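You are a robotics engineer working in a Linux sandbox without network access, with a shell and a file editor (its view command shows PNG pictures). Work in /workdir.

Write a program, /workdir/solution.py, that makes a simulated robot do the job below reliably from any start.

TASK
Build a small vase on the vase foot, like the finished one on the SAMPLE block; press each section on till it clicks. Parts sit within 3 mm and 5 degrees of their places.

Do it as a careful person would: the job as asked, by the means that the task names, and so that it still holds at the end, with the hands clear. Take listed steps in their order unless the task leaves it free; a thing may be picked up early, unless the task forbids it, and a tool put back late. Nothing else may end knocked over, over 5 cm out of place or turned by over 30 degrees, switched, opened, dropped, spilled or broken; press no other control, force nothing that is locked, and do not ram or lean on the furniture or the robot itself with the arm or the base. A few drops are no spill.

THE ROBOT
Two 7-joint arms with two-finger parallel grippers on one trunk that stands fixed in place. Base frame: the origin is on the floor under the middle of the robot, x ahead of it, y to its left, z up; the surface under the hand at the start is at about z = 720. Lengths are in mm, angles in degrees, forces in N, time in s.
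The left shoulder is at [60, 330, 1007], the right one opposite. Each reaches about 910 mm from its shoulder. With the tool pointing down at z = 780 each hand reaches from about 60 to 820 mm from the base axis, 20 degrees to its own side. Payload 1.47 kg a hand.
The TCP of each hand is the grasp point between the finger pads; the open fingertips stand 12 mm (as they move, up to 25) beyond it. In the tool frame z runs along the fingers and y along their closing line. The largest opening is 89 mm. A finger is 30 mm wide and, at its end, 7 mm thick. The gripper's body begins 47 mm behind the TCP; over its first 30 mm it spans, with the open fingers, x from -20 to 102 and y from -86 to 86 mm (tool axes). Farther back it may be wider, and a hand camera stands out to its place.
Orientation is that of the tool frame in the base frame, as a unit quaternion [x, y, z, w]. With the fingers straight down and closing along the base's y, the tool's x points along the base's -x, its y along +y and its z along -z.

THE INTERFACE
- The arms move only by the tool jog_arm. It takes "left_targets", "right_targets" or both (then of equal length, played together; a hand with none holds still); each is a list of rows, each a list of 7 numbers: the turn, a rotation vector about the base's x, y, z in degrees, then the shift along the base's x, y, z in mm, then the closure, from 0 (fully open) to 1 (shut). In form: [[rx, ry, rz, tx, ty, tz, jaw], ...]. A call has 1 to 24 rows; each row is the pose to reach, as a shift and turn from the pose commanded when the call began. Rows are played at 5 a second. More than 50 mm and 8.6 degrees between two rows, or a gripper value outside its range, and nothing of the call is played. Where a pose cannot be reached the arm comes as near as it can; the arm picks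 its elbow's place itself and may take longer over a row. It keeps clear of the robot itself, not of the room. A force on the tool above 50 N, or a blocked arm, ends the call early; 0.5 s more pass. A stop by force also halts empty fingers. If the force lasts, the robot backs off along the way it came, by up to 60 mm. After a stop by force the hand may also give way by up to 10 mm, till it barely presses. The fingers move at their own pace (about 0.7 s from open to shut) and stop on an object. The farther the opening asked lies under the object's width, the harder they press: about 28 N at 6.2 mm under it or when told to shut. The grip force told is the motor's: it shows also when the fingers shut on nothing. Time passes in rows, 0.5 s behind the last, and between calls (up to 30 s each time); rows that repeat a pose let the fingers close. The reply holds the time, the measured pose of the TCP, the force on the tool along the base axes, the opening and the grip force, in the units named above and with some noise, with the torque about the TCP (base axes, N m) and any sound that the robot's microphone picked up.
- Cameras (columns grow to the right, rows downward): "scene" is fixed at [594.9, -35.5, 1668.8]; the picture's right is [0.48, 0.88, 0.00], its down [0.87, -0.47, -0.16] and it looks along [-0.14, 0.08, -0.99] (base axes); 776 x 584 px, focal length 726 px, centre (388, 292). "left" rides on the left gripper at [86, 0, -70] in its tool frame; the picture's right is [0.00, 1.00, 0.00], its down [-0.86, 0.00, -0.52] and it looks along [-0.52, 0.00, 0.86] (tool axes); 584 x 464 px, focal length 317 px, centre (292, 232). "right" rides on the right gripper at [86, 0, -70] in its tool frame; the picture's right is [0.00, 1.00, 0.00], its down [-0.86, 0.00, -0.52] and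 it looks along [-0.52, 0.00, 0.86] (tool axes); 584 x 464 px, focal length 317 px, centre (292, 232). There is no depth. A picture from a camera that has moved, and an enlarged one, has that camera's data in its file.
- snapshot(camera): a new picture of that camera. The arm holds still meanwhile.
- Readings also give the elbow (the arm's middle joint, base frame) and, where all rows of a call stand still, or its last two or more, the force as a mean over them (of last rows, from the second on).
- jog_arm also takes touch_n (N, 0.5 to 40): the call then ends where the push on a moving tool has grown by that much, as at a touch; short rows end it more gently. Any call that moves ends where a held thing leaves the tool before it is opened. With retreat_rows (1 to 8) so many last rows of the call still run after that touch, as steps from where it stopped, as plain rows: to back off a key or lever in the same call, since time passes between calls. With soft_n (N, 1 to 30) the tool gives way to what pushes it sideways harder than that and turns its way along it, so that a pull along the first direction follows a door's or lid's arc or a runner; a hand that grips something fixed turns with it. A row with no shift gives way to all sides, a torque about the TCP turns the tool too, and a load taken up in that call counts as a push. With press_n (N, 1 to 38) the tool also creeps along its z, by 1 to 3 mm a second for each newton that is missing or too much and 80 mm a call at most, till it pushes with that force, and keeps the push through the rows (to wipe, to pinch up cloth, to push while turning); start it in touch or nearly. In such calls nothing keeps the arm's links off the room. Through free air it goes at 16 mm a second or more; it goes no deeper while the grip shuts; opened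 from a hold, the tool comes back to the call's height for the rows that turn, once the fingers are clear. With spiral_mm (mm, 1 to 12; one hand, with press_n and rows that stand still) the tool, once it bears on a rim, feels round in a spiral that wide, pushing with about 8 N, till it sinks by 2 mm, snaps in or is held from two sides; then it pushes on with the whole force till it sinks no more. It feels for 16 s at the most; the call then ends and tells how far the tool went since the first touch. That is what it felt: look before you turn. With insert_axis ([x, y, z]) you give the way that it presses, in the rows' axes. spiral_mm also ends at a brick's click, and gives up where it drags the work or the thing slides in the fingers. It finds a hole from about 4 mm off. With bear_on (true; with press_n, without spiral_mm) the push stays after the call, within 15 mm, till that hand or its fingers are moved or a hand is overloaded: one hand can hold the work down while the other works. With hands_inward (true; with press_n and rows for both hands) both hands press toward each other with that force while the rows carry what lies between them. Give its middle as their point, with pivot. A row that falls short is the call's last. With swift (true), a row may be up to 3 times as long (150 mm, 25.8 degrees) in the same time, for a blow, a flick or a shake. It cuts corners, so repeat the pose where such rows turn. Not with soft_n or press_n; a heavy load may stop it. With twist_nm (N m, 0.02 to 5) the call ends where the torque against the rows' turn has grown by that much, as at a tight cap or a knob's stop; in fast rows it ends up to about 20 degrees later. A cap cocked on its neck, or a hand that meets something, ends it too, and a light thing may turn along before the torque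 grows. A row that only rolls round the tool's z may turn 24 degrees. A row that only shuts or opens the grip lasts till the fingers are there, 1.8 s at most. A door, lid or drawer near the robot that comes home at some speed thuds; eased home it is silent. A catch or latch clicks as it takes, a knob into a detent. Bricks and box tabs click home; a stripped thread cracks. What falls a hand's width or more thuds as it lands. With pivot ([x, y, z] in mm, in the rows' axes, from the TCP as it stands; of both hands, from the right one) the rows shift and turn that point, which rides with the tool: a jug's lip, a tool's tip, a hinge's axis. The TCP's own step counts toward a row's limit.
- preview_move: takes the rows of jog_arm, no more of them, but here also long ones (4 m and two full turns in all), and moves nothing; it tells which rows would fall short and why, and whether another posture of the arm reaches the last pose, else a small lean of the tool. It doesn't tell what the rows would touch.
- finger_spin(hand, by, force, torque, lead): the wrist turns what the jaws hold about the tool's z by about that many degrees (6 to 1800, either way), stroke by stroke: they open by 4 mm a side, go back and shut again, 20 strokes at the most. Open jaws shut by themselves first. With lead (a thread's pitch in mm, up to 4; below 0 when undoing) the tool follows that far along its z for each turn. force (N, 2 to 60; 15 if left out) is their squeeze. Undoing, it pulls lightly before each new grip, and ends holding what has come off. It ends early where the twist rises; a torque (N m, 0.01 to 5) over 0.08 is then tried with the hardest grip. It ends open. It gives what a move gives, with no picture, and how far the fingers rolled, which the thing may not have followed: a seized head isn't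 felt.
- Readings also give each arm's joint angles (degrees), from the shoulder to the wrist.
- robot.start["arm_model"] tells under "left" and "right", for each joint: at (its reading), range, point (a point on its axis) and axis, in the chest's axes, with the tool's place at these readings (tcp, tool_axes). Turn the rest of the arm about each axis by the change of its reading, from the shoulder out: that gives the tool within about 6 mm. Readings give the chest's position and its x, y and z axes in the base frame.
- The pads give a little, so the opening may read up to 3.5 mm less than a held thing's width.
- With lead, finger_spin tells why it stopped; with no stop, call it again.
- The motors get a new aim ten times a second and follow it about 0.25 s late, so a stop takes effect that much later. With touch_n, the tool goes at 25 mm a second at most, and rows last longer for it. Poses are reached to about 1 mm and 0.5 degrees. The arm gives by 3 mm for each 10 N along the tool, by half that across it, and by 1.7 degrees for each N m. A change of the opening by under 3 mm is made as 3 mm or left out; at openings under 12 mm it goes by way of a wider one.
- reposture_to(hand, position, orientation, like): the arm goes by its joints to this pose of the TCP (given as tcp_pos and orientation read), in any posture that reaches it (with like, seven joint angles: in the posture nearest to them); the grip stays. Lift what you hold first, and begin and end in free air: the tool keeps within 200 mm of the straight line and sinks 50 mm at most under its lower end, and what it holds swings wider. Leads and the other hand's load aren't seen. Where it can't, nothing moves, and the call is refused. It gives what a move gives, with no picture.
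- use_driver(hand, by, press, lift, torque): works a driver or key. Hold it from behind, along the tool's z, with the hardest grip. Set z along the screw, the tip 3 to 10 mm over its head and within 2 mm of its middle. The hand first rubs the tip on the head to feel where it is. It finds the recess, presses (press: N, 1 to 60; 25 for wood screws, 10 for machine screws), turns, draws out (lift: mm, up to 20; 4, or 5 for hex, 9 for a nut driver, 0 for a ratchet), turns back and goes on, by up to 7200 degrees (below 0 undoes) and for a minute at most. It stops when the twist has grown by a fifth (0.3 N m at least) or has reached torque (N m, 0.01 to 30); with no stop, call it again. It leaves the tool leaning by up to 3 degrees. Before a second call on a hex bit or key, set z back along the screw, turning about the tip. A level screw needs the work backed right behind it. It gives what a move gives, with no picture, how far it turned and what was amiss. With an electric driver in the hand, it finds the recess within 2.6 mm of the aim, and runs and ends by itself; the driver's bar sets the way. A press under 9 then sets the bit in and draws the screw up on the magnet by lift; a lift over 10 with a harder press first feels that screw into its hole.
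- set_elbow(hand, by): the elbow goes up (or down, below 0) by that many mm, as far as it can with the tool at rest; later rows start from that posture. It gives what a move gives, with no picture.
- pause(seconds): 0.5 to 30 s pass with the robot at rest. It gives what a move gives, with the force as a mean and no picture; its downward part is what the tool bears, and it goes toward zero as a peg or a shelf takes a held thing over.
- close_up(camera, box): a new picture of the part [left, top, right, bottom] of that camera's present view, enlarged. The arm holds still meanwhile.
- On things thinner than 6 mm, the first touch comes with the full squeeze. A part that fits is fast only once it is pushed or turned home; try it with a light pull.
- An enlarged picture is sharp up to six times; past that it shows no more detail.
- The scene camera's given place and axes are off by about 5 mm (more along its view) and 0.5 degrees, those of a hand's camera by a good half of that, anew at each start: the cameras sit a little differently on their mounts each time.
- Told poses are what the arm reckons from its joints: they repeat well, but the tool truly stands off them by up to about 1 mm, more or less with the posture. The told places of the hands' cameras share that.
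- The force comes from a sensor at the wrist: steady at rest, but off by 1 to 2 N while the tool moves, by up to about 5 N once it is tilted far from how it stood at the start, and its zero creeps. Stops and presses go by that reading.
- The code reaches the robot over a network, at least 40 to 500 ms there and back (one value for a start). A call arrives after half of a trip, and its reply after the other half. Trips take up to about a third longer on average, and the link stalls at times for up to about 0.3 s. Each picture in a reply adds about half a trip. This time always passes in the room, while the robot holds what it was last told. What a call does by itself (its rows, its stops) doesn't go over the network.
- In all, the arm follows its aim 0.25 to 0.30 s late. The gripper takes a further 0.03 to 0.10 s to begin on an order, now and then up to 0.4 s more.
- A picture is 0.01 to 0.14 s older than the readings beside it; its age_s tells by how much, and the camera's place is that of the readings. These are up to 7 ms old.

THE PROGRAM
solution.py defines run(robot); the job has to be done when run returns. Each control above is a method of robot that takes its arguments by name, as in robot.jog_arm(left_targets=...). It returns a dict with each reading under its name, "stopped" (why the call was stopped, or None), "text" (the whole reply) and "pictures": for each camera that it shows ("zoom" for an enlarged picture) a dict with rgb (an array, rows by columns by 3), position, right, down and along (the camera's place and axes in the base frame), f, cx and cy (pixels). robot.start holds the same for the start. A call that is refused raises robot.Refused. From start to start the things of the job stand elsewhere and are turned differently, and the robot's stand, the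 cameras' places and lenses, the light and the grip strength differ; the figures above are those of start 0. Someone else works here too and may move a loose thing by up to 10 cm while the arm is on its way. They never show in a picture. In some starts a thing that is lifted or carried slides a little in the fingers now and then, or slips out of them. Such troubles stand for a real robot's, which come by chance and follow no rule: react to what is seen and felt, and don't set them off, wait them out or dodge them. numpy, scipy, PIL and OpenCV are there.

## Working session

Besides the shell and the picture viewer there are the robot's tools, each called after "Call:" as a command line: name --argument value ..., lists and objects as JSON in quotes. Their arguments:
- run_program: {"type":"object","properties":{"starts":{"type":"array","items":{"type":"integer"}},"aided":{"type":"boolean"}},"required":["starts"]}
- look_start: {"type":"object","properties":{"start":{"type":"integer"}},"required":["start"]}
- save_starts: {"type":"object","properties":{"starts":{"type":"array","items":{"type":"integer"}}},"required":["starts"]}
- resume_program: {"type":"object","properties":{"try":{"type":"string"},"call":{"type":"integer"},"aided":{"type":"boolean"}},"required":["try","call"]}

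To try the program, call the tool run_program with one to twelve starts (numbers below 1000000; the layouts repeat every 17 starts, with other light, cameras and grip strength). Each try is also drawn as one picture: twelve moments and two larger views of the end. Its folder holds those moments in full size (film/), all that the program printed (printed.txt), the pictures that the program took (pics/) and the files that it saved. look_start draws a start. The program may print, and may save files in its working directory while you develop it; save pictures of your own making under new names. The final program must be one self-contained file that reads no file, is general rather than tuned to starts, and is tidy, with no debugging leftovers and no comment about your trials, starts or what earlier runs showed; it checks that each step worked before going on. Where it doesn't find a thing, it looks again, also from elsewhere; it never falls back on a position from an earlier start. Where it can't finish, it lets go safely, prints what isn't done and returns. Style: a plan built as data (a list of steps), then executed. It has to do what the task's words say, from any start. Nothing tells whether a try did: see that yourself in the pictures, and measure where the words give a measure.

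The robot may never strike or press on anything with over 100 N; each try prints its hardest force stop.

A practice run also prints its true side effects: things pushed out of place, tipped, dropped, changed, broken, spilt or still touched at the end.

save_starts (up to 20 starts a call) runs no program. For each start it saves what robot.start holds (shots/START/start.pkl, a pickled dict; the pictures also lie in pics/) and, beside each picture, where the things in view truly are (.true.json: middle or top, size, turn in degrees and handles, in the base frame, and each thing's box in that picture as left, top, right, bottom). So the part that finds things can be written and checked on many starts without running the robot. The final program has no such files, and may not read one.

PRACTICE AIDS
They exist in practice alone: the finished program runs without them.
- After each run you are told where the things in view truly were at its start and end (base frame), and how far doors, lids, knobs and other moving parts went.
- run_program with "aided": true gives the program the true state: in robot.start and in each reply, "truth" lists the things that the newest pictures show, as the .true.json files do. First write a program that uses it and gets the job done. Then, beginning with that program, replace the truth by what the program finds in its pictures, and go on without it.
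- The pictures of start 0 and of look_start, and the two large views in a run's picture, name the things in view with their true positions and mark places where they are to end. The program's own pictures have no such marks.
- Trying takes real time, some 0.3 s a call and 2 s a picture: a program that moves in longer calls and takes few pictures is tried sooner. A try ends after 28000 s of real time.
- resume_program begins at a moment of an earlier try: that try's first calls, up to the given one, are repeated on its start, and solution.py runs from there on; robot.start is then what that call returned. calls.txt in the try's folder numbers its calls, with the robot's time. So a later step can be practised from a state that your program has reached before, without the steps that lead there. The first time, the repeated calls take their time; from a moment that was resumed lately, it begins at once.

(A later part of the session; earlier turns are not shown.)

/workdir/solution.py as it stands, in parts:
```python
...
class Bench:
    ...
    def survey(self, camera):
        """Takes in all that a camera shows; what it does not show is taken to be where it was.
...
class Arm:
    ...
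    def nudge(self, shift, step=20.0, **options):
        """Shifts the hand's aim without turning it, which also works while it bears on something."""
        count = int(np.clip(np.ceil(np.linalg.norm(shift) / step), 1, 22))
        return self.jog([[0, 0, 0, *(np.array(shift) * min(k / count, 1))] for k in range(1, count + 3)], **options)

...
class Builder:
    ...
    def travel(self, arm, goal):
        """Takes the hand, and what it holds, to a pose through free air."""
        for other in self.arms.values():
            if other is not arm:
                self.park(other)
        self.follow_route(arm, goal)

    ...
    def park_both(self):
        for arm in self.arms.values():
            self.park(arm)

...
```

```bash
cd /workdir; grep -E "PROBE|=====|entered|!!|: the|stack |both" runs/018_start5/printed.txt | cut -c1-170
```

```text
[0s c0] ===== put on the lower belly cup 0
[51s c33]    stack 1.25
[70s c46] both [427.18 -18.24 719.29] [427.18 -18.24 750.34] [0. 0. 1.] 0.55 0.59 TRUE [429.0, -19.0, 736.0] 0
[81s c56] both [522.13 -65.53 719.5 ] [522.13 -65.53 753.3 ] [0. 0. 1.] 0.47 0.37 TRUE [524.0, -66.0, 737.0] 0
[85s c59] PROBE lower belly cup [ 1.48 -0.4   0.35]
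[87s c60] PROBE    3.5 0.55 [ 2.05 -0.3  -3.05] [-0.15 -0.13  1.  ] True
[89s c61] PROBE    6.0 0.55 [ 2.19 -0.31 -3.05] [-0.28  0.02  1.2 ] True
[92s c62] PROBE    up [-0.5  -0.03 -0.3 ]
[95s c68] both [522.29 -65.21 718.93] [522.29 -65.21 752.73] [0. 0. 1.] 0.47 0.43 TRUE [524.0, -66.0, 737.0] 0
[99s c71] PROBE lower belly cup [-1.3  -0.11  0.02]
[101s c72] PROBE    3.5 -0.23 [-1.31 -0.25 -2.28] [-0.11  0.43  0.4 ] True
[106s c73] PROBE    6.0 5.98 [-0.54 -0.38 -8.48] [-0.31  0.52  1.5 ] True
[108s c74] PROBE    up [-0.19  0.23 -0.4 ]
[112s c80] both [520.89 -64.4  718.81] [520.89 -64.4  752.61] [0. 0. 1.] 0.47 0.44 TRUE [522.0, -65.0, 737.0] 0
[114s c81] PROBE lower belly cup [0.21 1.2  0.27]
[116s c82] PROBE    3.5 -0.78 [ 0.44  1.4  -1.73] [0.15 0.13 1.4 ] True
[118s c83] PROBE    6.0 -0.78 [ 0.5   1.32 -1.73] [ 0.7  -0.06  1.1 ] True
[120s c84] PROBE    up [ 0.22  0.05 -0.1 ]
[124s c90] both [520.88 -64.34 719.  ] [520.88 -64.34 752.8 ] [0. 0. 1.] 0.46 0.44 TRUE [522.0, -65.0, 737.0] 0
[127s c92] PROBE lower belly cup [-0.14 -1.06  0.46]
[129s c93] PROBE    3.5 -0.26 [-0.01 -1.21 -2.24] [ 0.05 -0.22  1.2 ] True
[131s c94] PROBE    6.0 -0.26 [-0.01 -1.21 -2.24] [ 0.14 -0.01  1.1 ] True
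[133s c95] PROBE    up [-0.01 -0.14 -0.2 ]
[137s c101] both [520.63 -64.31 718.63] [520.63 -64.31 752.43] [0. 0. 1.] 0.46 0.42 TRUE [522.0, -65.0, 737.0] 0
[143s c103] entered 5.74 [ 0.59 -0.09 -8.24] [ 0.1 -0.1  1.3] True None
[143s c103] ===== press home the lower belly cup 0
    !! c108 jog_arm snap None
[156s c111] ===== put on the belly ring 0
[163s c115]    stack 1.27
[180s c127] both [589.1  113.58 719.43] [589.1  113.58 751.13] [0. 0. 1.] 0.55 0.52 TRUE [591.0, 114.0, 736.0] 0
[192s c137] both [520.51 -64.09 719.42] [520.51 -64.09 776.42] [0. 0. 1.] 0.54 0.44 TRUE [522.0, -64.0, 762.0] 0
[196s c140] PROBE belly ring [ 1.3  -0.65 -0.16]
[198s c141] PROBE    3.5 0.76 [ 1.23 -0.57 -3.26] [ 0.27 -0.16  0.2 ] True
[201s c142] PROBE    6.0 1.16 [ 1.65 -0.74 -3.66] [-0.22 -0.05  0.2 ] True
[203s c143] PROBE    up [0. 0. 0.]
[207s c149] both [520.3  -63.96 719.06] [520.3  -63.96 776.06] [0. 0. 1.] 0.53 0.37 TRUE [522.0, -64.0, 762.0] 0
[210s c151] PROBE belly ring [-1.06  0.09 -0.07]
[214s c152] PROBE    3.5 6.58 [-0.37 -0.11 -9.07] [0.29 0.12 1.5 ] True
[217s c153] PROBE    up [ 0.2  -0.23 -0.1 ]
[221s c159] both [519.94 -63.91 718.91] [519.94 -63.91 775.91] [0. 0. 1.] 0.51 0.43 TRUE [522.0, -64.0, 762.0] 0
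[225s c162] PROBE belly ring [-0.42  0.78 -0.25]
[229s c163] PROBE    3.5 6.24 [-0.36  0.71 -8.75] [-0.1  -0.35  1.3 ] True
[232s c164] PROBE    up [-0.13  0.15 -0.6 ]
[236s c170] both [520.28 -63.84 719.29] [520.28 -63.84 776.29] [0. 0. 1.] 0.52 0.47 TRUE [522.0, -64.0, 762.0] 0
[240s c173] PROBE belly ring [ 0.17 -0.53  0.5 ]
[245s c174] PROBE    3.5 6.6 [ 0.24 -0.46 -9.1 ] [-0.37 -0.18  1.3 ] True
[248s c175] PROBE    up [-0.1  -0.35 -0.1 ]
[251s c181] both [520.42 -63.92 719.18] [520.42 -63.92 776.18] [0. 0. 1.] 0.51 0.48 TRUE [522.0, -64.0, 762.0] 0
[260s c185] entered 6.35 [-0.18  0.16 -8.85] [-0.1  0.   1.3] True None
[260s c185] ===== press home the belly ring 0
    !! c190 jog_arm snap None
[272s c193] ===== put on the shoulder ring 0
[279s c197]    stack 1.27
[293s c208] both [ 450.69 -181.42  719.39] [ 450.69 -181.42  751.24] [0. 0. 1.] 0.53 0.53 TRUE [452.0, -182.0, 736.0] 0
[305s c219] both [520.45 -64.01 718.91] [520.34 -63.95 799.76] [-0.  0.  1.] 0.56 0.38 TRUE [522.0, -64.0, 785.0] 0
[312s c221] entered 5.79 [-0.25 -0.78 -8.29] [-0.2 -0.5  1.3] True None
[312s c221] ===== press home the shoulder ring 0
    !! c227 jog_arm snap None
[326s c230] ===== put on the neck cone 0
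[333s c234]    stack 1.27
[343s c243] both [714.39 321.56 719.4 ] [714.39 321.56 760.  ] [0. 0. 1.] 0.54 0.53 TRUE [716.0, 323.0, 740.0] 0
[357s c253] both [520.59 -64.29 719.76] [520.15 -64.98 824.6 ] [-0.   -0.01  1.  ] 0.53 0.33 TRUE [522.0, -65.0, 809.0] 0
[360s c255] PROBE neck cone [ 0.76  0.21 -0.16]
[363s c256] PROBE    3.5 0.76 [ 1.79  0.7  -3.26] [-0.07  0.08  0.2 ] True
[367s c257] PROBE    6.0 6.66 [ 1.55  0.36 -9.16] [-0.3  -0.26  1.1 ] True
[370s c258] PROBE    up [ 0.07 -0.08 -0.2 ]
[374s c264] both [520.78 -64.17 719.41] [520.04 -64.66 824.25] [-0.01 -0.    1.  ] 0.53 0.32 TRUE [522.0, -65.0, 809.0] 0
[378s c267] PROBE neck cone [-0.53  0.18  0.12]
[380s c268] PROBE    3.5 -0.03 [-1.34 -0.26 -2.48] [ 0.13 -0.15  1.2 ] True
[382s c269] PROBE    6.0 -0.12 [-1.14 -0.34 -2.38] [-0.14  0.01  1.4 ] True
[384s c270] PROBE    up [ 0.22  0.05 -0.3 ]
[388s c276] both [520.75 -64.13 719.2 ] [520.16 -64.45 824.05] [-0.01 -0.    1.  ] 0.54 0.33 TRUE [522.0, -65.0, 809.0] 0
[392s c279] PROBE neck cone [-0.25  1.77 -0.69]
[395s c280] PROBE    3.5 -0.52 [ 0.38  1.65 -1.99] [0.  0.  0.7] True
[397s c281] PROBE    6.0 -0.52 [ 0.59  1.56 -1.99] [-0.4   0.31  1.2 ] True
[399s c282] PROBE    up [ 0.   0.  -0.5]
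[402s c288] both [520.41 -64.52 718.95] [520.13 -64.84 823.8 ] [-0. -0.  1.] 0.55 0.4 TRUE [522.0, -65.0, 809.0] 0
[406s c290] PROBE neck cone [-0.11 -1.16  0.4 ]
[408s c291] PROBE    3.5 -0.42 [ 0.61 -1.08 -2.1 ] [0.08 0.07 1.1 ] True
[410s c292] PROBE    6.0 -0.42 [ 1.02 -1.25 -2.1 ] [-0.07  0.08  1.3 ] True
[412s c293] PROBE    up [ 0.16  0.27 -0.3 ]
[416s c299] both [520.84 -64.46 718.99] [520.18 -64.69 823.84] [-0.01 -0.    1.  ] 0.55 0.32 TRUE [522.0, -65.0, 809.0] 0
[422s c301] entered 5.92 [ 0.02 -0.37 -8.44] [0.2 0.1 1.5] True None
[422s c301] ===== press home the neck cone 0
    !! c306 jog_arm snap None
[435s c309] ===== put on the neck collar 0
[442s c313]    stack 1.03
[455s c322] both [596.3   29.49 719.29] [596.3   29.49 744.84] [0. 0. 1.] 0.39 0.51 TRUE [598.0, 29.0, 733.0] 0
[467s c332] both [520.95 -64.5  718.53] [520.84 -64.29 856.13] [-0.  0.  1.] 0.41 0.19 TRUE [522.0, -65.0, 837.0] 0
[473s c336] entered -1.53 [ 0.17  0.51 -0.97] [-0.2  0.3  0.9] True None
[476s c337] entered -1.43 [ 0.57  0.31 -1.07] [0.1 0.1 1.1] True None
[481s c344] both [521.18 -64.55 718.49] [520.67 -64.92 856.09] [-0. -0.  1.] 0.43 0.32 TRUE [522.0, -65.0, 837.0] 0
[489s c348] entered 5.21 [ 0.3  -0.17 -7.71] [0.1 0.  1.1] True None
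[489s c348] ===== press home the neck collar 0
    !! c354 jog_arm snap None
[503s c357] ===== put on the neck bead 0
[512s c362]    stack 0.95
[521s c369] both [482.37 189.23 719.71] [482.37 189.23 745.46] [0. 0. 1.] 0.58 0.55 TRUE [484.0, 189.0, 733.0] 0
[532s c379] both [521.22 -65.22 719.25] [520.75 -65.43 874.55] [-0. -0.  1.] 0.4 0.29 TRUE [522.0, -65.0, 863.0] 0
[537s c382] PROBE neck bead [ 0.93 -0.02  0.87]
[539s c383] PROBE    3.5 -0.17 [ 0.77 -0.3  -2.33] [0.  0.  1.2] True
[542s c384] PROBE    6.0 1.14 [ 2.04 -0.39 -3.63] [0.01 0.14 0.1 ] True
[544s c385] PROBE    up [0.09 0.21 0.1 ]
[548s c391] both [520.97 -65.17 719.04] [520.28 -65.5  874.34] [-0. -0.  1.] 0.4 0.06 TRUE [522.0, -65.0, 863.0] 0
[552s c394] PROBE neck bead [-0.85 -0.57  0.19]
[555s c395] PROBE    3.5 -0.39 [-1.36  0.18 -2.11] [-0.08 -0.07  1.1 ] True
[557s c396] PROBE    6.0 -0.29 [-0.69 -0.3  -2.21] [0.15 0.13 0.8 ] True
[559s c397] PROBE    up [ 0.41 -0.17 -0.3 ]
[563s c403] both [521.01 -65.12 718.81] [520.55 -65.48 874.11] [-0. -0.  1.] 0.44 0.32 TRUE [522.0, -66.0, 863.0] 0
[567s c406] PROBE neck bead [-0.53  1.22 -0.19]
[569s c407] PROBE    3.5 -0.31 [-0.04  1.11 -2.19] [-0.54  0.32  1.  ] True
[574s c408] PROBE    6.0 6.19 [ 0.42  0.72 -8.69] [-0.37 -0.18  1.5 ] True
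[577s c409] PROBE    up [-0.05  0.22 -0.4 ]
[580s c415] both [521.07 -64.79 718.55] [520.64 -65.13 873.85] [-0. -0.  1.] 0.43 0.33 TRUE [522.0, -66.0, 863.0] 0
[582s c416] PROBE neck bead [ 0.14 -1.09  0.36]
[585s c417] PROBE    3.5 -0.56 [ 0.35 -1.18 -1.94] [-0.3  -0.26  0.9 ] True
[587s c418] PROBE    6.0 -0.55 [ 0.77 -1.21 -1.94] [-0.36 -0.04  0.8 ] True
[589s c419] PROBE    up [-0.08 -0.07  0.1 ]
[593s c425] both [521.09 -64.83 718.51] [520.61 -65.21 873.81] [-0. -0.  1.] 0.43 0.32 TRUE [522.0, -66.0, 863.0] 0
[599s c429] entered -0.92 [-0.24  0.19 -1.58] [-0.6  0.3  1.1] True None
[604s c430] entered 5.88 [ 0.26  0.09 -8.38] [-0.2 -0.3  1.2] True None
[604s c430] ===== press home the neck bead 0
    !! c434 jog_arm snap None
[614s c437] ===== put on the throat tube 0
[621s c441]    stack 0.96
[634s c448] both [393.73 -80.02 729.2 ] [ 411.1  -105.23  730.8 ] [ 0.57 -0.82  0.05] 0.48 0.48 TRUE [404.0, -93.0, 730.0] 87
[648s c458] both [521.5  -64.08 719.12] [521.59 -65.04 892.31] [ 0.   -0.01  1.  ] 0.37 0.32 TRUE [522.0, -66.0, 880.0] 0
[657s c462] entered 6.67 [ 0.46 -0.65 -9.24] [-0.2  0.1  1.6] True None
[657s c462] ===== press home the throat tube 0
    !! c466 jog_arm snap None
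[668s c469] ===== put on the fluted mouth 0
[679s c474]    stack 0.92
[687s c479] both [498.94  67.21 719.04] [498.94  67.21 746.04] [0. 0. 1.] 0.61 0.55 TRUE [501.0, 67.0, 734.0] 0
[698s c489] both [521.47 -65.45 719.43] [521.1  -65.75 915.43] [-0. -0.  1.] 0.33 0.24 TRUE [522.0, -66.0, 901.0] 0
[702s c491] PROBE fluted mouth [ 0.93  0.11 -0.16]
[704s c492] PROBE    3.5 0.75 [ 1.26 -0.27 -3.26] [ 0.12 -0.29  0.9 ] True
[707s c493] PROBE    6.0 1.75 [ 1.83 -0.17 -4.26] [-0.22 -0.05 -0.3 ] True
[709s c494] PROBE    up [-0.15 -0.13 -0.2 ]
[713s c500] both [521.45 -65.18 718.49] [520.9  -65.5  914.49] [-0. -0.  1.] 0.38 0.31 TRUE [522.0, -66.0, 901.0] 0
[717s c503] PROBE fluted mouth [-0.77  0.25  0.04]
[721s c504] PROBE    3.5 6.15 [-0.71  0.04 -8.66] [ 0.35 -0.1   1.6 ] True
[724s c505] PROBE    up [0.  0.  0.1]
[728s c511] both [521.37 -64.88 718.57] [520.86 -65.43 914.57] [-0. -0.  1.] 0.4 0.21 TRUE [522.0, -66.0, 901.0] 0
[731s c513] PROBE fluted mouth [ 0.34  1.01 -0.91]
[733s c514] PROBE    3.5 -0.29 [ 0.21  1.16 -2.21] [0.22 0.05 0.8 ] True
[735s c515] PROBE    6.0 -0.29 [ 0.99  1.18 -2.21] [ 0.55 -0.18  1.4 ] True
[737s c516] PROBE    up [ 0.22  0.05 -0.3 ]
[741s c522] both [521.32 -64.77 718.13] [520.83 -65.25 914.12] [-0. -0.  1.] 0.43 0.32 TRUE [522.0, -66.0, 901.0] 0
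[745s c525] PROBE fluted mouth [ 0.34 -0.63 -0.04]
[750s c526] PROBE    3.5 5.75 [ 0.68 -0.87 -8.24] [0.02 0.28 1.2 ] True
[752s c527] PROBE    up [-0.42  0.03 -0.1 ]
[756s c533] both [521.33 -65.11 718.22] [520.79 -65.58 914.22] [-0. -0.  1.] 0.43 0.32 TRUE [522.0, -66.0, 901.0] 0
[763s c536] entered 5.74 [-0.31 -0.48 -8.24] [0.1 0.3 1.2] True None
[763s c536] ===== press home the fluted mouth 0
[769s c542] both [521.78 -65.42 719.79] [520.68 -65.81 934.94] [-0.01 -0.    1.  ] 0.35 0.35 TRUE [522.0, -66.0, 923.0] 0
    !! c550 jog_arm snap None
    !! c552 jog_arm None stopped in row 3 (left hand): the held thing left the tool; the commanded pose is now the measured one
press home the fluted mouth: the left hand stopped short: stopped in row 3 (left hand): the held thing left the tool; the commanded pose is now the measured one
[787s c552] ===== press home the fluted mouth 1
[795s c557]    stack 0.86
[805s c562] both [521.32 -65.42 718.48] [520.94 -65.78 933.63] [-0. -0.  1.] 0.36 0.38 TRUE [523.0, -66.0, 922.0] 0
[815s c567] ===== take the hands clear 0
```

View /workdir/runs/018_start5/film.png

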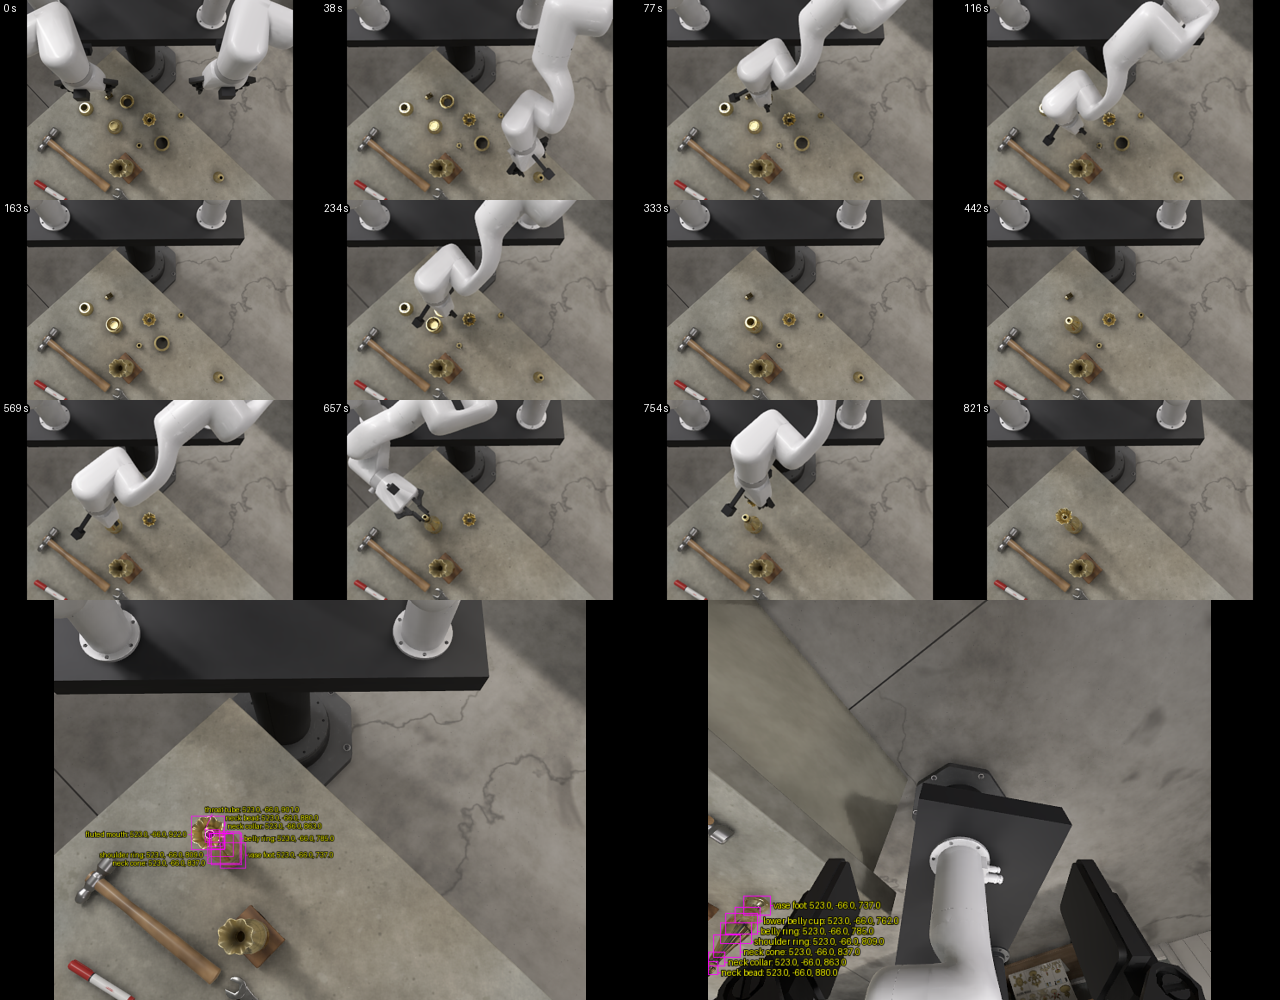

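```bash
cd /workdir && cat > dev/x5.py <<'E'

def _run(robot):
    b = Builder(robot); b.park_both(); b.bench.survey(b.bench.scene)
    arm = b.arms['left']
    for pose in ([500, 150, 1000, -20, 0], [700, 100, 1020, -20, 28]):
        b.travel(arm, np.array(pose, float)); p0 = arm.position; cmd = np.zeros(3)
        print('pose', pose, arm.pose)
        def go(shift, step=20., **o):
            cmd[:] += shift; arm.nudge(np.array(shift, float), step, **o); print('  ', np.array(shift, float), 'err', arm.position - p0 - cmd, 'pos', arm.position - p0)
        for s in [(0, 0, 0)] * 2 + [(0, 0, -2)] * 4 + [(.4, 0, 0)] * 4 + [(0, 0, -2)] * 3 + [(-.4, 0, 0)] * 4 + [(0, 0, -2)] * 2 + [(0, .4, 0)] * 4 + [(0, 0, -2)] * 2 + [(0, -.4, 0)] * 4 + [(0, 0, -2)] * 2 + [(0, 0, 12), (0, 0, -5), (.5, 0, -2.5), (0, 0, -2), (0, .5, -2.5), (0, 0, -2), (-.5, -.5, -2.5), (0, 0, -2)]:
            go(s)
        print('slow')
        for k in range(5): go((0, 0, -2.2), 0.55, touch_n=3.5)
E
cat src/*.py dev/log.py dev/x5.py > solution.py
```

```text
(no output)
```

Call:
run_program --starts '[5]' --aided true

```text
start 5: the program ran to its end; ended at 142 s after 104 calls; force stops 0; side effects: none; picture: runs/019_start5/film.png
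truly, at the start (base frame, mm): vase foot middle [524.0, -66.0, 737.0], turned -9.0 degrees; lower belly cup middle [429.0, -19.0, 736.0], turned 154.0 degrees; belly ring middle [591.0, 114.0, 736.0], turned -34.0 degrees; shoulder ring middle [452.0, -182.0, 736.0], turned 52.0 degrees; neck cone middle [716.0, 323.0, 740.0], turned 52.0 degrees; neck collar middle [598.0, 29.0, 733.0], turned 58.0 degrees; neck bead middle [484.0, 189.0, 733.0], turned -151.0 degrees; throat tube middle [404.0, -93.0, 730.0], turned -158.0 degrees; fluted mouth middle [501.0, 67.0, 734.0], turned 109.0 degrees; small sample vase middle [679.0, -14.0, 857.0], turned -135.0 degrees; hammer middle [658.0, -205.0, 736.0], turned -127.0 degrees; sample block middle [679.0, -14.0, 734.0], turned -135.0 degrees; marker pen middle [757.0, -290.0, 729.0], turned -120.0 degrees
truly, at the end (base frame, mm): vase foot middle [524.0, -66.0, 737.0], turned -9.0 degrees; lower belly cup middle [429.0, -19.0, 736.0], turned 154.0 degrees; belly ring middle [591.0, 114.0, 736.0], turned -34.0 degrees; shoulder ring middle [452.0, -182.0, 736.0], turned 52.0 degrees; neck cone middle [716.0, 323.0, 740.0], turned 52.0 degrees; neck collar middle [598.0, 29.0, 733.0], turned 58.0 degrees; neck bead middle [484.0, 189.0, 733.0], turned -151.0 degrees; throat tube middle [404.0, -93.0, 730.0], turned -158.0 degrees; fluted mouth middle [501.0, 67.0, 734.0], turned 109.0 degrees; small sample vase middle [679.0, -14.0, 857.0], turned -135.0 degrees; sample block middle [679.0, -14.0, 734.0], turned -135.0 degrees; spanner middle [827.0, 21.0, 725.0], turned -130.0 degrees; ring punch middle [901.0, -109.0, 790.0], turned -135.0 degrees; punch block middle [940.0, -63.0, 746.0], turned -135.0 degrees
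2]
   [ 0.  0. -2.] err [-0.6  0.   1. ] pos [-0.6  0.  -5. ]
   [ 0.  0. -2.] err [-0.4 -0.2  1. ] pos [-0.4 -0.2 -7. ]
   [0.4 0.  0. ] err [-0.8 -0.1  1.1] pos [-0.4 -0.1 -6.9]
   [0.4 0.  0. ] err [-0.3 -0.1  0.8] pos [ 0.5 -0.1 -7.2]
   [0.4 0.  0. ] err [-0.7 -0.1  0.9] pos [ 0.5 -0.1 -7.1]
   [0.4 0.  0. ] err [ 0.2 -0.2  1. ] pos [ 1.8 -0.2 -7. ]
   [ 0.  0. -2.] err [-0.1  0.   0.6] pos [ 1.5  0.  -9.4]
   [ 0.  0. -2.] err [-0.2  0.   0.5] pos [  1.4   0.  -11.5]
   [ 0.  0. -2.] err [0.  0.  0.6] pos [  1.6   0.  -13.4]
   [-0.4  0.   0. ] err [0.4 0.  0.7] pos [  1.6   0.  -13.3]
   [-0.4  0.   0. ] err [-0.3 -0.1  0.8] pos [  0.5  -0.1 -13.2]
   [-0.4  0.   0. ] err [ 0.1 -0.1  0.8] pos [  0.5  -0.1 -13.2]
   [-0.4  0.   0. ] err [-0.3 -0.1  0.6] pos [ -0.3  -0.1 -13.4]
   [ 0.  0. -2.] err [-0.5 -0.4  0.5] pos [ -0.5  -0.4 -15.5]
   [ 0.  0. -2.] err [-0.4 -0.2  0.7] pos [ -0.4  -0.2 -17.3]
   [0.  0.4 0. ] err [-0.4 -0.5  0.8] pos [ -0.4  -0.1 -17.2]
   [0.  0.4 0. ] err [-0.5  0.   0.7] pos [ -0.5   0.8 -17.3]
   [0.  0.4 0. ] err [-0.5 -0.3  0.7] pos [ -0.5   0.9 -17.3]
   [0.  0.4 0. ] err [-0.5  0.2  0.5] pos [ -0.5   1.8 -17.5]
   [ 0.  0. -2.] err [-0.6  0.4  0.8] pos [ -0.6   2.  -19.2]
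   [ 0.  0. -2.] err [-0.4  0.3  0.7] pos [ -0.4   1.9 -21.3]
   [ 0.  -0.4  0. ] err [-0.4 -0.2  0.8] pos [ -0.4   1.  -21.2]
   [ 0.  -0.4  0. ] err [-0.5  0.1  0.8] pos [ -0.5   0.9 -21.2]
   [ 0.  -0.4  0. ] err [-0.5  0.6  0.8] pos [ -0.5   1.  -21.2]
   [ 0.  -0.4  0. ] err [-0.5 -0.   0.9] pos [ -0.5   0.  -21.1]
   [ 0.  0. -2.] err [-0.6 -0.2  0.7] pos [ -0.6  -0.2 -23.3]
   [ 0.  0. -2.] err [-0.6 -0.4  0.8] pos [ -0.6  -0.4 -25.2]
   [ 0.  0. 12.] err [-0.6 -0.   0.7] pos [ -0.6   0.  -13.3]
   [ 0.  0. -5.] err [-0.6 -0.2  0.7] pos [ -0.6  -0.2 -18.3]
   [ 0.5  0.  -2.5] err [-0.1 -0.   0.2] pos [  0.4   0.  -21.3]
   [ 0.  0. -2.] err [0.2 0.1 0.3] pos [  0.7   0.1 -23.2]
   [ 0.   0.5 -2.5] err [ 0.1 -0.5  0.7] pos [  0.6   0.  -25.3]
   [ 0.  0. -2.] err [ 0.1 -0.4  0.6] pos [  0.6   0.1 -27.4]
   [-0.5 -0.5 -2.5] err [-0.4  0.2  0.2] pos [ -0.4   0.2 -30.3]
   [ 0.  0. -2.] err [-0.3  0.3  0.7] pos [ -0.3   0.3 -31.8]
slow
   [ 0.   0.  -2.2] err [-0.1  0.4  0.6] pos [ -0.1   0.4 -34.1]
   [ 0.   0.  -2.2] err [-0.2  0.6  0.8] pos [ -0.2   0.6 -36.1]
   [ 0.   0.  -2.2] err [-0.   0.5  1. ] pos [  0.    0.5 -38.1]
   [ 0.   0.  -2.2] err [0.2 0.3 0.6] pos [  0.2   0.3 -40.7]
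   [ 0.   0.  -2.2] err [0.3 0.3 1. ] pos [  0.3   0.3 -42.5]
```

```bash
cd /workdir; tail -n +11 runs/019_start5/printed.txt
```

```text
   [0. 0. 0.] err [ 0.4  0.4 -0.1] pos [ 0.4  0.4 -0.1]
   [0. 0. 0.] err [ 0.5  0.4 -0.1] pos [ 0.5  0.4 -0.1]
   [ 0.  0. -2.] err [0.7 0.4 0. ] pos [ 0.7  0.4 -2. ]
   [ 0.  0. -2.] err [0.7 0.7 0.1] pos [ 0.7  0.7 -3.9]
   [ 0.  0. -2.] err [ 0.7  0.6 -0.1] pos [ 0.7  0.6 -6.1]
   [ 0.  0. -2.] err [0.7 0.5 0. ] pos [ 0.7  0.5 -8. ]
   [0.4 0.  0. ] err [0.4 0.5 0.1] pos [ 0.8  0.5 -7.9]
   [0.4 0.  0. ] err [0.  0.5 0.1] pos [ 0.8  0.5 -7.9]
   [0.4 0.  0. ] err [0.7 0.5 0.4] pos [ 1.9  0.5 -7.6]
   [0.4 0.  0. ] err [0.3 0.6 0.3] pos [ 1.9  0.6 -7.7]
   [ 0.  0. -2.] err [-0.1  0.5  0. ] pos [  1.5   0.5 -10. ]
   [ 0.  0. -2.] err [0.3 0.5 0.1] pos [  1.9   0.5 -11.9]
   [ 0.  0. -2.] err [0.2 0.5 0.1] pos [  1.8   0.5 -13.9]
   [-0.4  0.   0. ] err [0.6 0.5 0.2] pos [  1.8   0.5 -13.8]
   [-0.4  0.   0. ] err [0.6 0.5 0.2] pos [  1.4   0.5 -13.8]
   [-0.4  0.   0. ] err [0.2 0.3 0. ] pos [  0.6   0.3 -14. ]
   [-0.4  0.   0. ] err [0.6 0.4 0. ] pos [  0.6   0.4 -14. ]
   [ 0.  0. -2.] err [ 0.8  0.5 -0.1] pos [  0.8   0.5 -16.1]
   [ 0.  0. -2.] err [0.7 0.5 0.2] pos [  0.7   0.5 -17.8]
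   [0.  0.4 0. ] err [0.7 0.1 0.3] pos [  0.7   0.5 -17.7]
   [0.  0.4 0. ] err [ 0.7 -0.3  0.3] pos [  0.7   0.5 -17.7]
   [0.  0.4 0. ] err [0.8 0.3 0. ] pos [  0.8   1.5 -18. ]
   [0.  0.4 0. ] err [ 0.8 -0.2  0. ] pos [  0.8   1.4 -18. ]
   [ 0.  0. -2.] err [ 0.8 -0.2  0. ] pos [  0.8   1.4 -20. ]
   [ 0.  0. -2.] err [-0.  -0.  -0.2] pos [  0.    1.6 -22.2]
   [ 0.  -0.4  0. ] err [-0.   0.4 -0.1] pos [  0.    1.6 -22.1]
   [ 0.  -0.4  0. ] err [-0.   0.8 -0.1] pos [  0.    1.6 -22.1]
   [ 0.  -0.4  0. ] err [-0.   0.1 -0.1] pos [  0.    0.5 -22.1]
   [ 0.  -0.4  0. ] err [-0.1  0.6 -0.1] pos [ -0.1   0.6 -22.1]
   [ 0.  0. -2.] err [-0.   0.5 -0.3] pos [  0.    0.5 -24.3]
   [ 0.  0. -2.] err [0.2 0.5 0.8] pos [  0.2   0.5 -25.2]
   [ 0.  0. 12.] err [-0.  -0.3 -0.2] pos [  0.   -0.3 -14.2]
   [ 0.  0. -5.] err [ 0.4 -0.3  0.2] pos [  0.4  -0.3 -18.8]
   [ 0.5  0.  -2.5] err [-0.2 -0.1  0.7] pos [  0.3  -0.1 -20.8]
   [ 0.  0. -2.] err [-0.  -0.2  0.5] pos [  0.5  -0.2 -23. ]
   [ 0.   0.5 -2.5] err [0.2 0.3 0.7] pos [  0.7   0.8 -25.3]
   [ 0.  0. -2.] err [0.2 0.4 0.3] pos [  0.7   0.9 -27.7]
   [-0.5 -0.5 -2.5] err [ 0.1 -0.2  0.4] pos [  0.1  -0.2 -30.1]
   [ 0.  0. -2.] err [-0.  -0.1  0.6] pos [  0.   -0.1 -31.9]
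slow
   [ 0.   0.  -2.2] err [-0.1 -0.2  0.8] pos [ -0.1  -0.2 -33.9]
   [ 0.   0.  -2.2] err [0.2 0.1 0.1] pos [  0.2   0.1 -36.8]
   [ 0.   0.  -2.2] err [ 0.2 -0.1  0.3] pos [  0.2  -0.1 -38.8]
   [ 0.   0.  -2.2] err [0.3 0.2 0.5] pos [  0.3   0.2 -40.8]
   [ 0.   0.  -2.2] err [0.1 0.2 0.5] pos [  0.1   0.2 -43. ]
pose [700, 100, 1020, -20, 28] [ 700.5  100.1 1019.2  -20.2   28. ]
   [0. 0. 0.] err [-0.4  0.   0. ] pos [-0.4  0.   0. ]
   [0. 0. 0.] err [-0.4 -0.1  0. ] pos [-0.4 -0.1  0. ]
   [ 0.  0. -2.] err [-0.2 -0.1  0.9] pos [-0.2 -0.1 -1.1]
   [ 0.  0. -2.] err [-0.4  0.1  0.8] pos [-0.4  0.1 -3.2]
   [ 0.  0. -2.] err [-0.6  0.   1. ] pos [-0.6  0.  -5. ]
   [ 0.  0. -2.] err [-0.4 -0.2  1. ] pos [-0.4 -0.2 -7. ]
   [0.4 0.  0. ] err [-0.8 -0.1  1.1] pos [-0.4 -0.1 -6.9]
   [0.4 0.  0. ] err [-0.3 -0.1  0.8] pos [ 0.5 -0.1 -7.2]
   [0.4 0.  0. ] err [-0.7 -0.1  0.9] pos [ 0.5 -0.1 -7.1]
   [0.4 0.  0. ] err [ 0.2 -0.2  1. ] pos [ 1.8 -0.2 -7. ]
   [ 0.  0. -2.] err [-0.1  0.   0.6] pos [ 1.5  0.  -9.4]
   [ 0.  0. -2.] err [-0.2  0.   0.5] pos [  1.4   0.  -11.5]
   [ 0.  0. -2.] err [0.  0.  0.6] pos [  1.6   0.  -13.4]
   [-0.4  0.   0. ] err [0.4 0.  0.7] pos [  1.6   0.  -13.3]
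   [-0.4  0.   0. ] err [-0.3 -0.1  0.8] pos [  0.5  -0.1 -13.2]
   [-0.4  0.   0. ] err [ 0.1 -0.1  0.8] pos [  0.5  -0.1 -13.2]
   [-0.4  0.   0. ] err [-0.3 -0.1  0.6] pos [ -0.3  -0.1 -13.4]
   [ 0.  0. -2.] err [-0.5 -0.4  0.5] pos [ -0.5  -0.4 -15.5]
   [ 0.  0. -2.] err [-0.4 -0.2  0.7] pos [ -0.4  -0.2 -17.3]
   [0.  0.4 0. ] err [-0.4 -0.5  0.8] pos [ -0.4  -0.1 -17.2]
   [0.  0.4 0. ] err [-0.5  0.   0.7] pos [ -0.5   0.8 -17.3]
   [0.  0.4 0. ] err [-0.5 -0.3  0.7] pos [ -0.5   0.9 -17.3]
   [0.  0.4 0. ] err [-0.5  0.2  0.5] pos [ -0.5   1.8 -17.5]
   [ 0.  0. -2.] err [-0.6  0.4  0.8] pos [ -0.6   2.  -19.2]
   [ 0.  0. -2.] err [-0.4  0.3  0.7] pos [ -0.4   1.9 -21.3]
   [ 0.  -0.4  0. ] err [-0.4 -0.2  0.8] pos [ -0.4   1.  -21.2]
   [ 0.  -0.4  0. ] err [-0.5  0.1  0.8] pos [ -0.5   0.9 -21.2]
   [ 0.  -0.4  0. ] err [-0.5  0.6  0.8] pos [ -0.5   1.  -21.2]
   [ 0.  -0.4  0. ] err [-0.5 -0.   0.9] pos [ -0.5   0.  -21.1]
   [ 0.  0. -2.] err [-0.6 -0.2  0.7] pos [ -0.6  -0.2 -23.3]
   [ 0.  0. -2.] err [-0.6 -0.4  0.8] pos [ -0.6  -0.4 -25.2]
   [ 0.  0. 12.] err [-0.6 -0.   0.7] pos [ -0.6   0.  -13.3]
   [ 0.  0. -5.] err [-0.6 -0.2  0.7] pos [ -0.6  -0.2 -18.3]
   [ 0.5  0.  -2.5] err [-0.1 -0.   0.2] pos [  0.4   0.  -21.3]
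   [ 0.  0. -2.] err [0.2 0.1 0.3] pos [  0.7   0.1 -23.2]
   [ 0.   0.5 -2.5] err [ 0.1 -0.5  0.7] pos [  0.6   0.  -25.3]
   [ 0.  0. -2.] err [ 0.1 -0.4  0.6] pos [  0.6   0.1 -27.4]
   [-0.5 -0.5 -2.5] err [-0.4  0.2  0.2] pos [ -0.4   0.2 -30.3]
   [ 0.  0. -2.] err [-0.3  0.3  0.7] pos [ -0.3   0.3 -31.8]
slow
   [ 0.   0.  -2.2] err [-0.1  0.4  0.6] pos [ -0.1   0.4 -34.1]
   [ 0.   0.  -2.2] err [-0.2  0.6  0.8] pos [ -0.2   0.6 -36.1]
   [ 0.   0.  -2.2] err [-0.   0.5  1. ] pos [  0.    0.5 -38.1]
   [ 0.   0.  -2.2] err [0.2 0.3 0.6] pos [  0.2   0.3 -40.7]
   [ 0.   0.  -2.2] err [0.3 0.3 1. ] pos [  0.3   0.3 -42.5]
```

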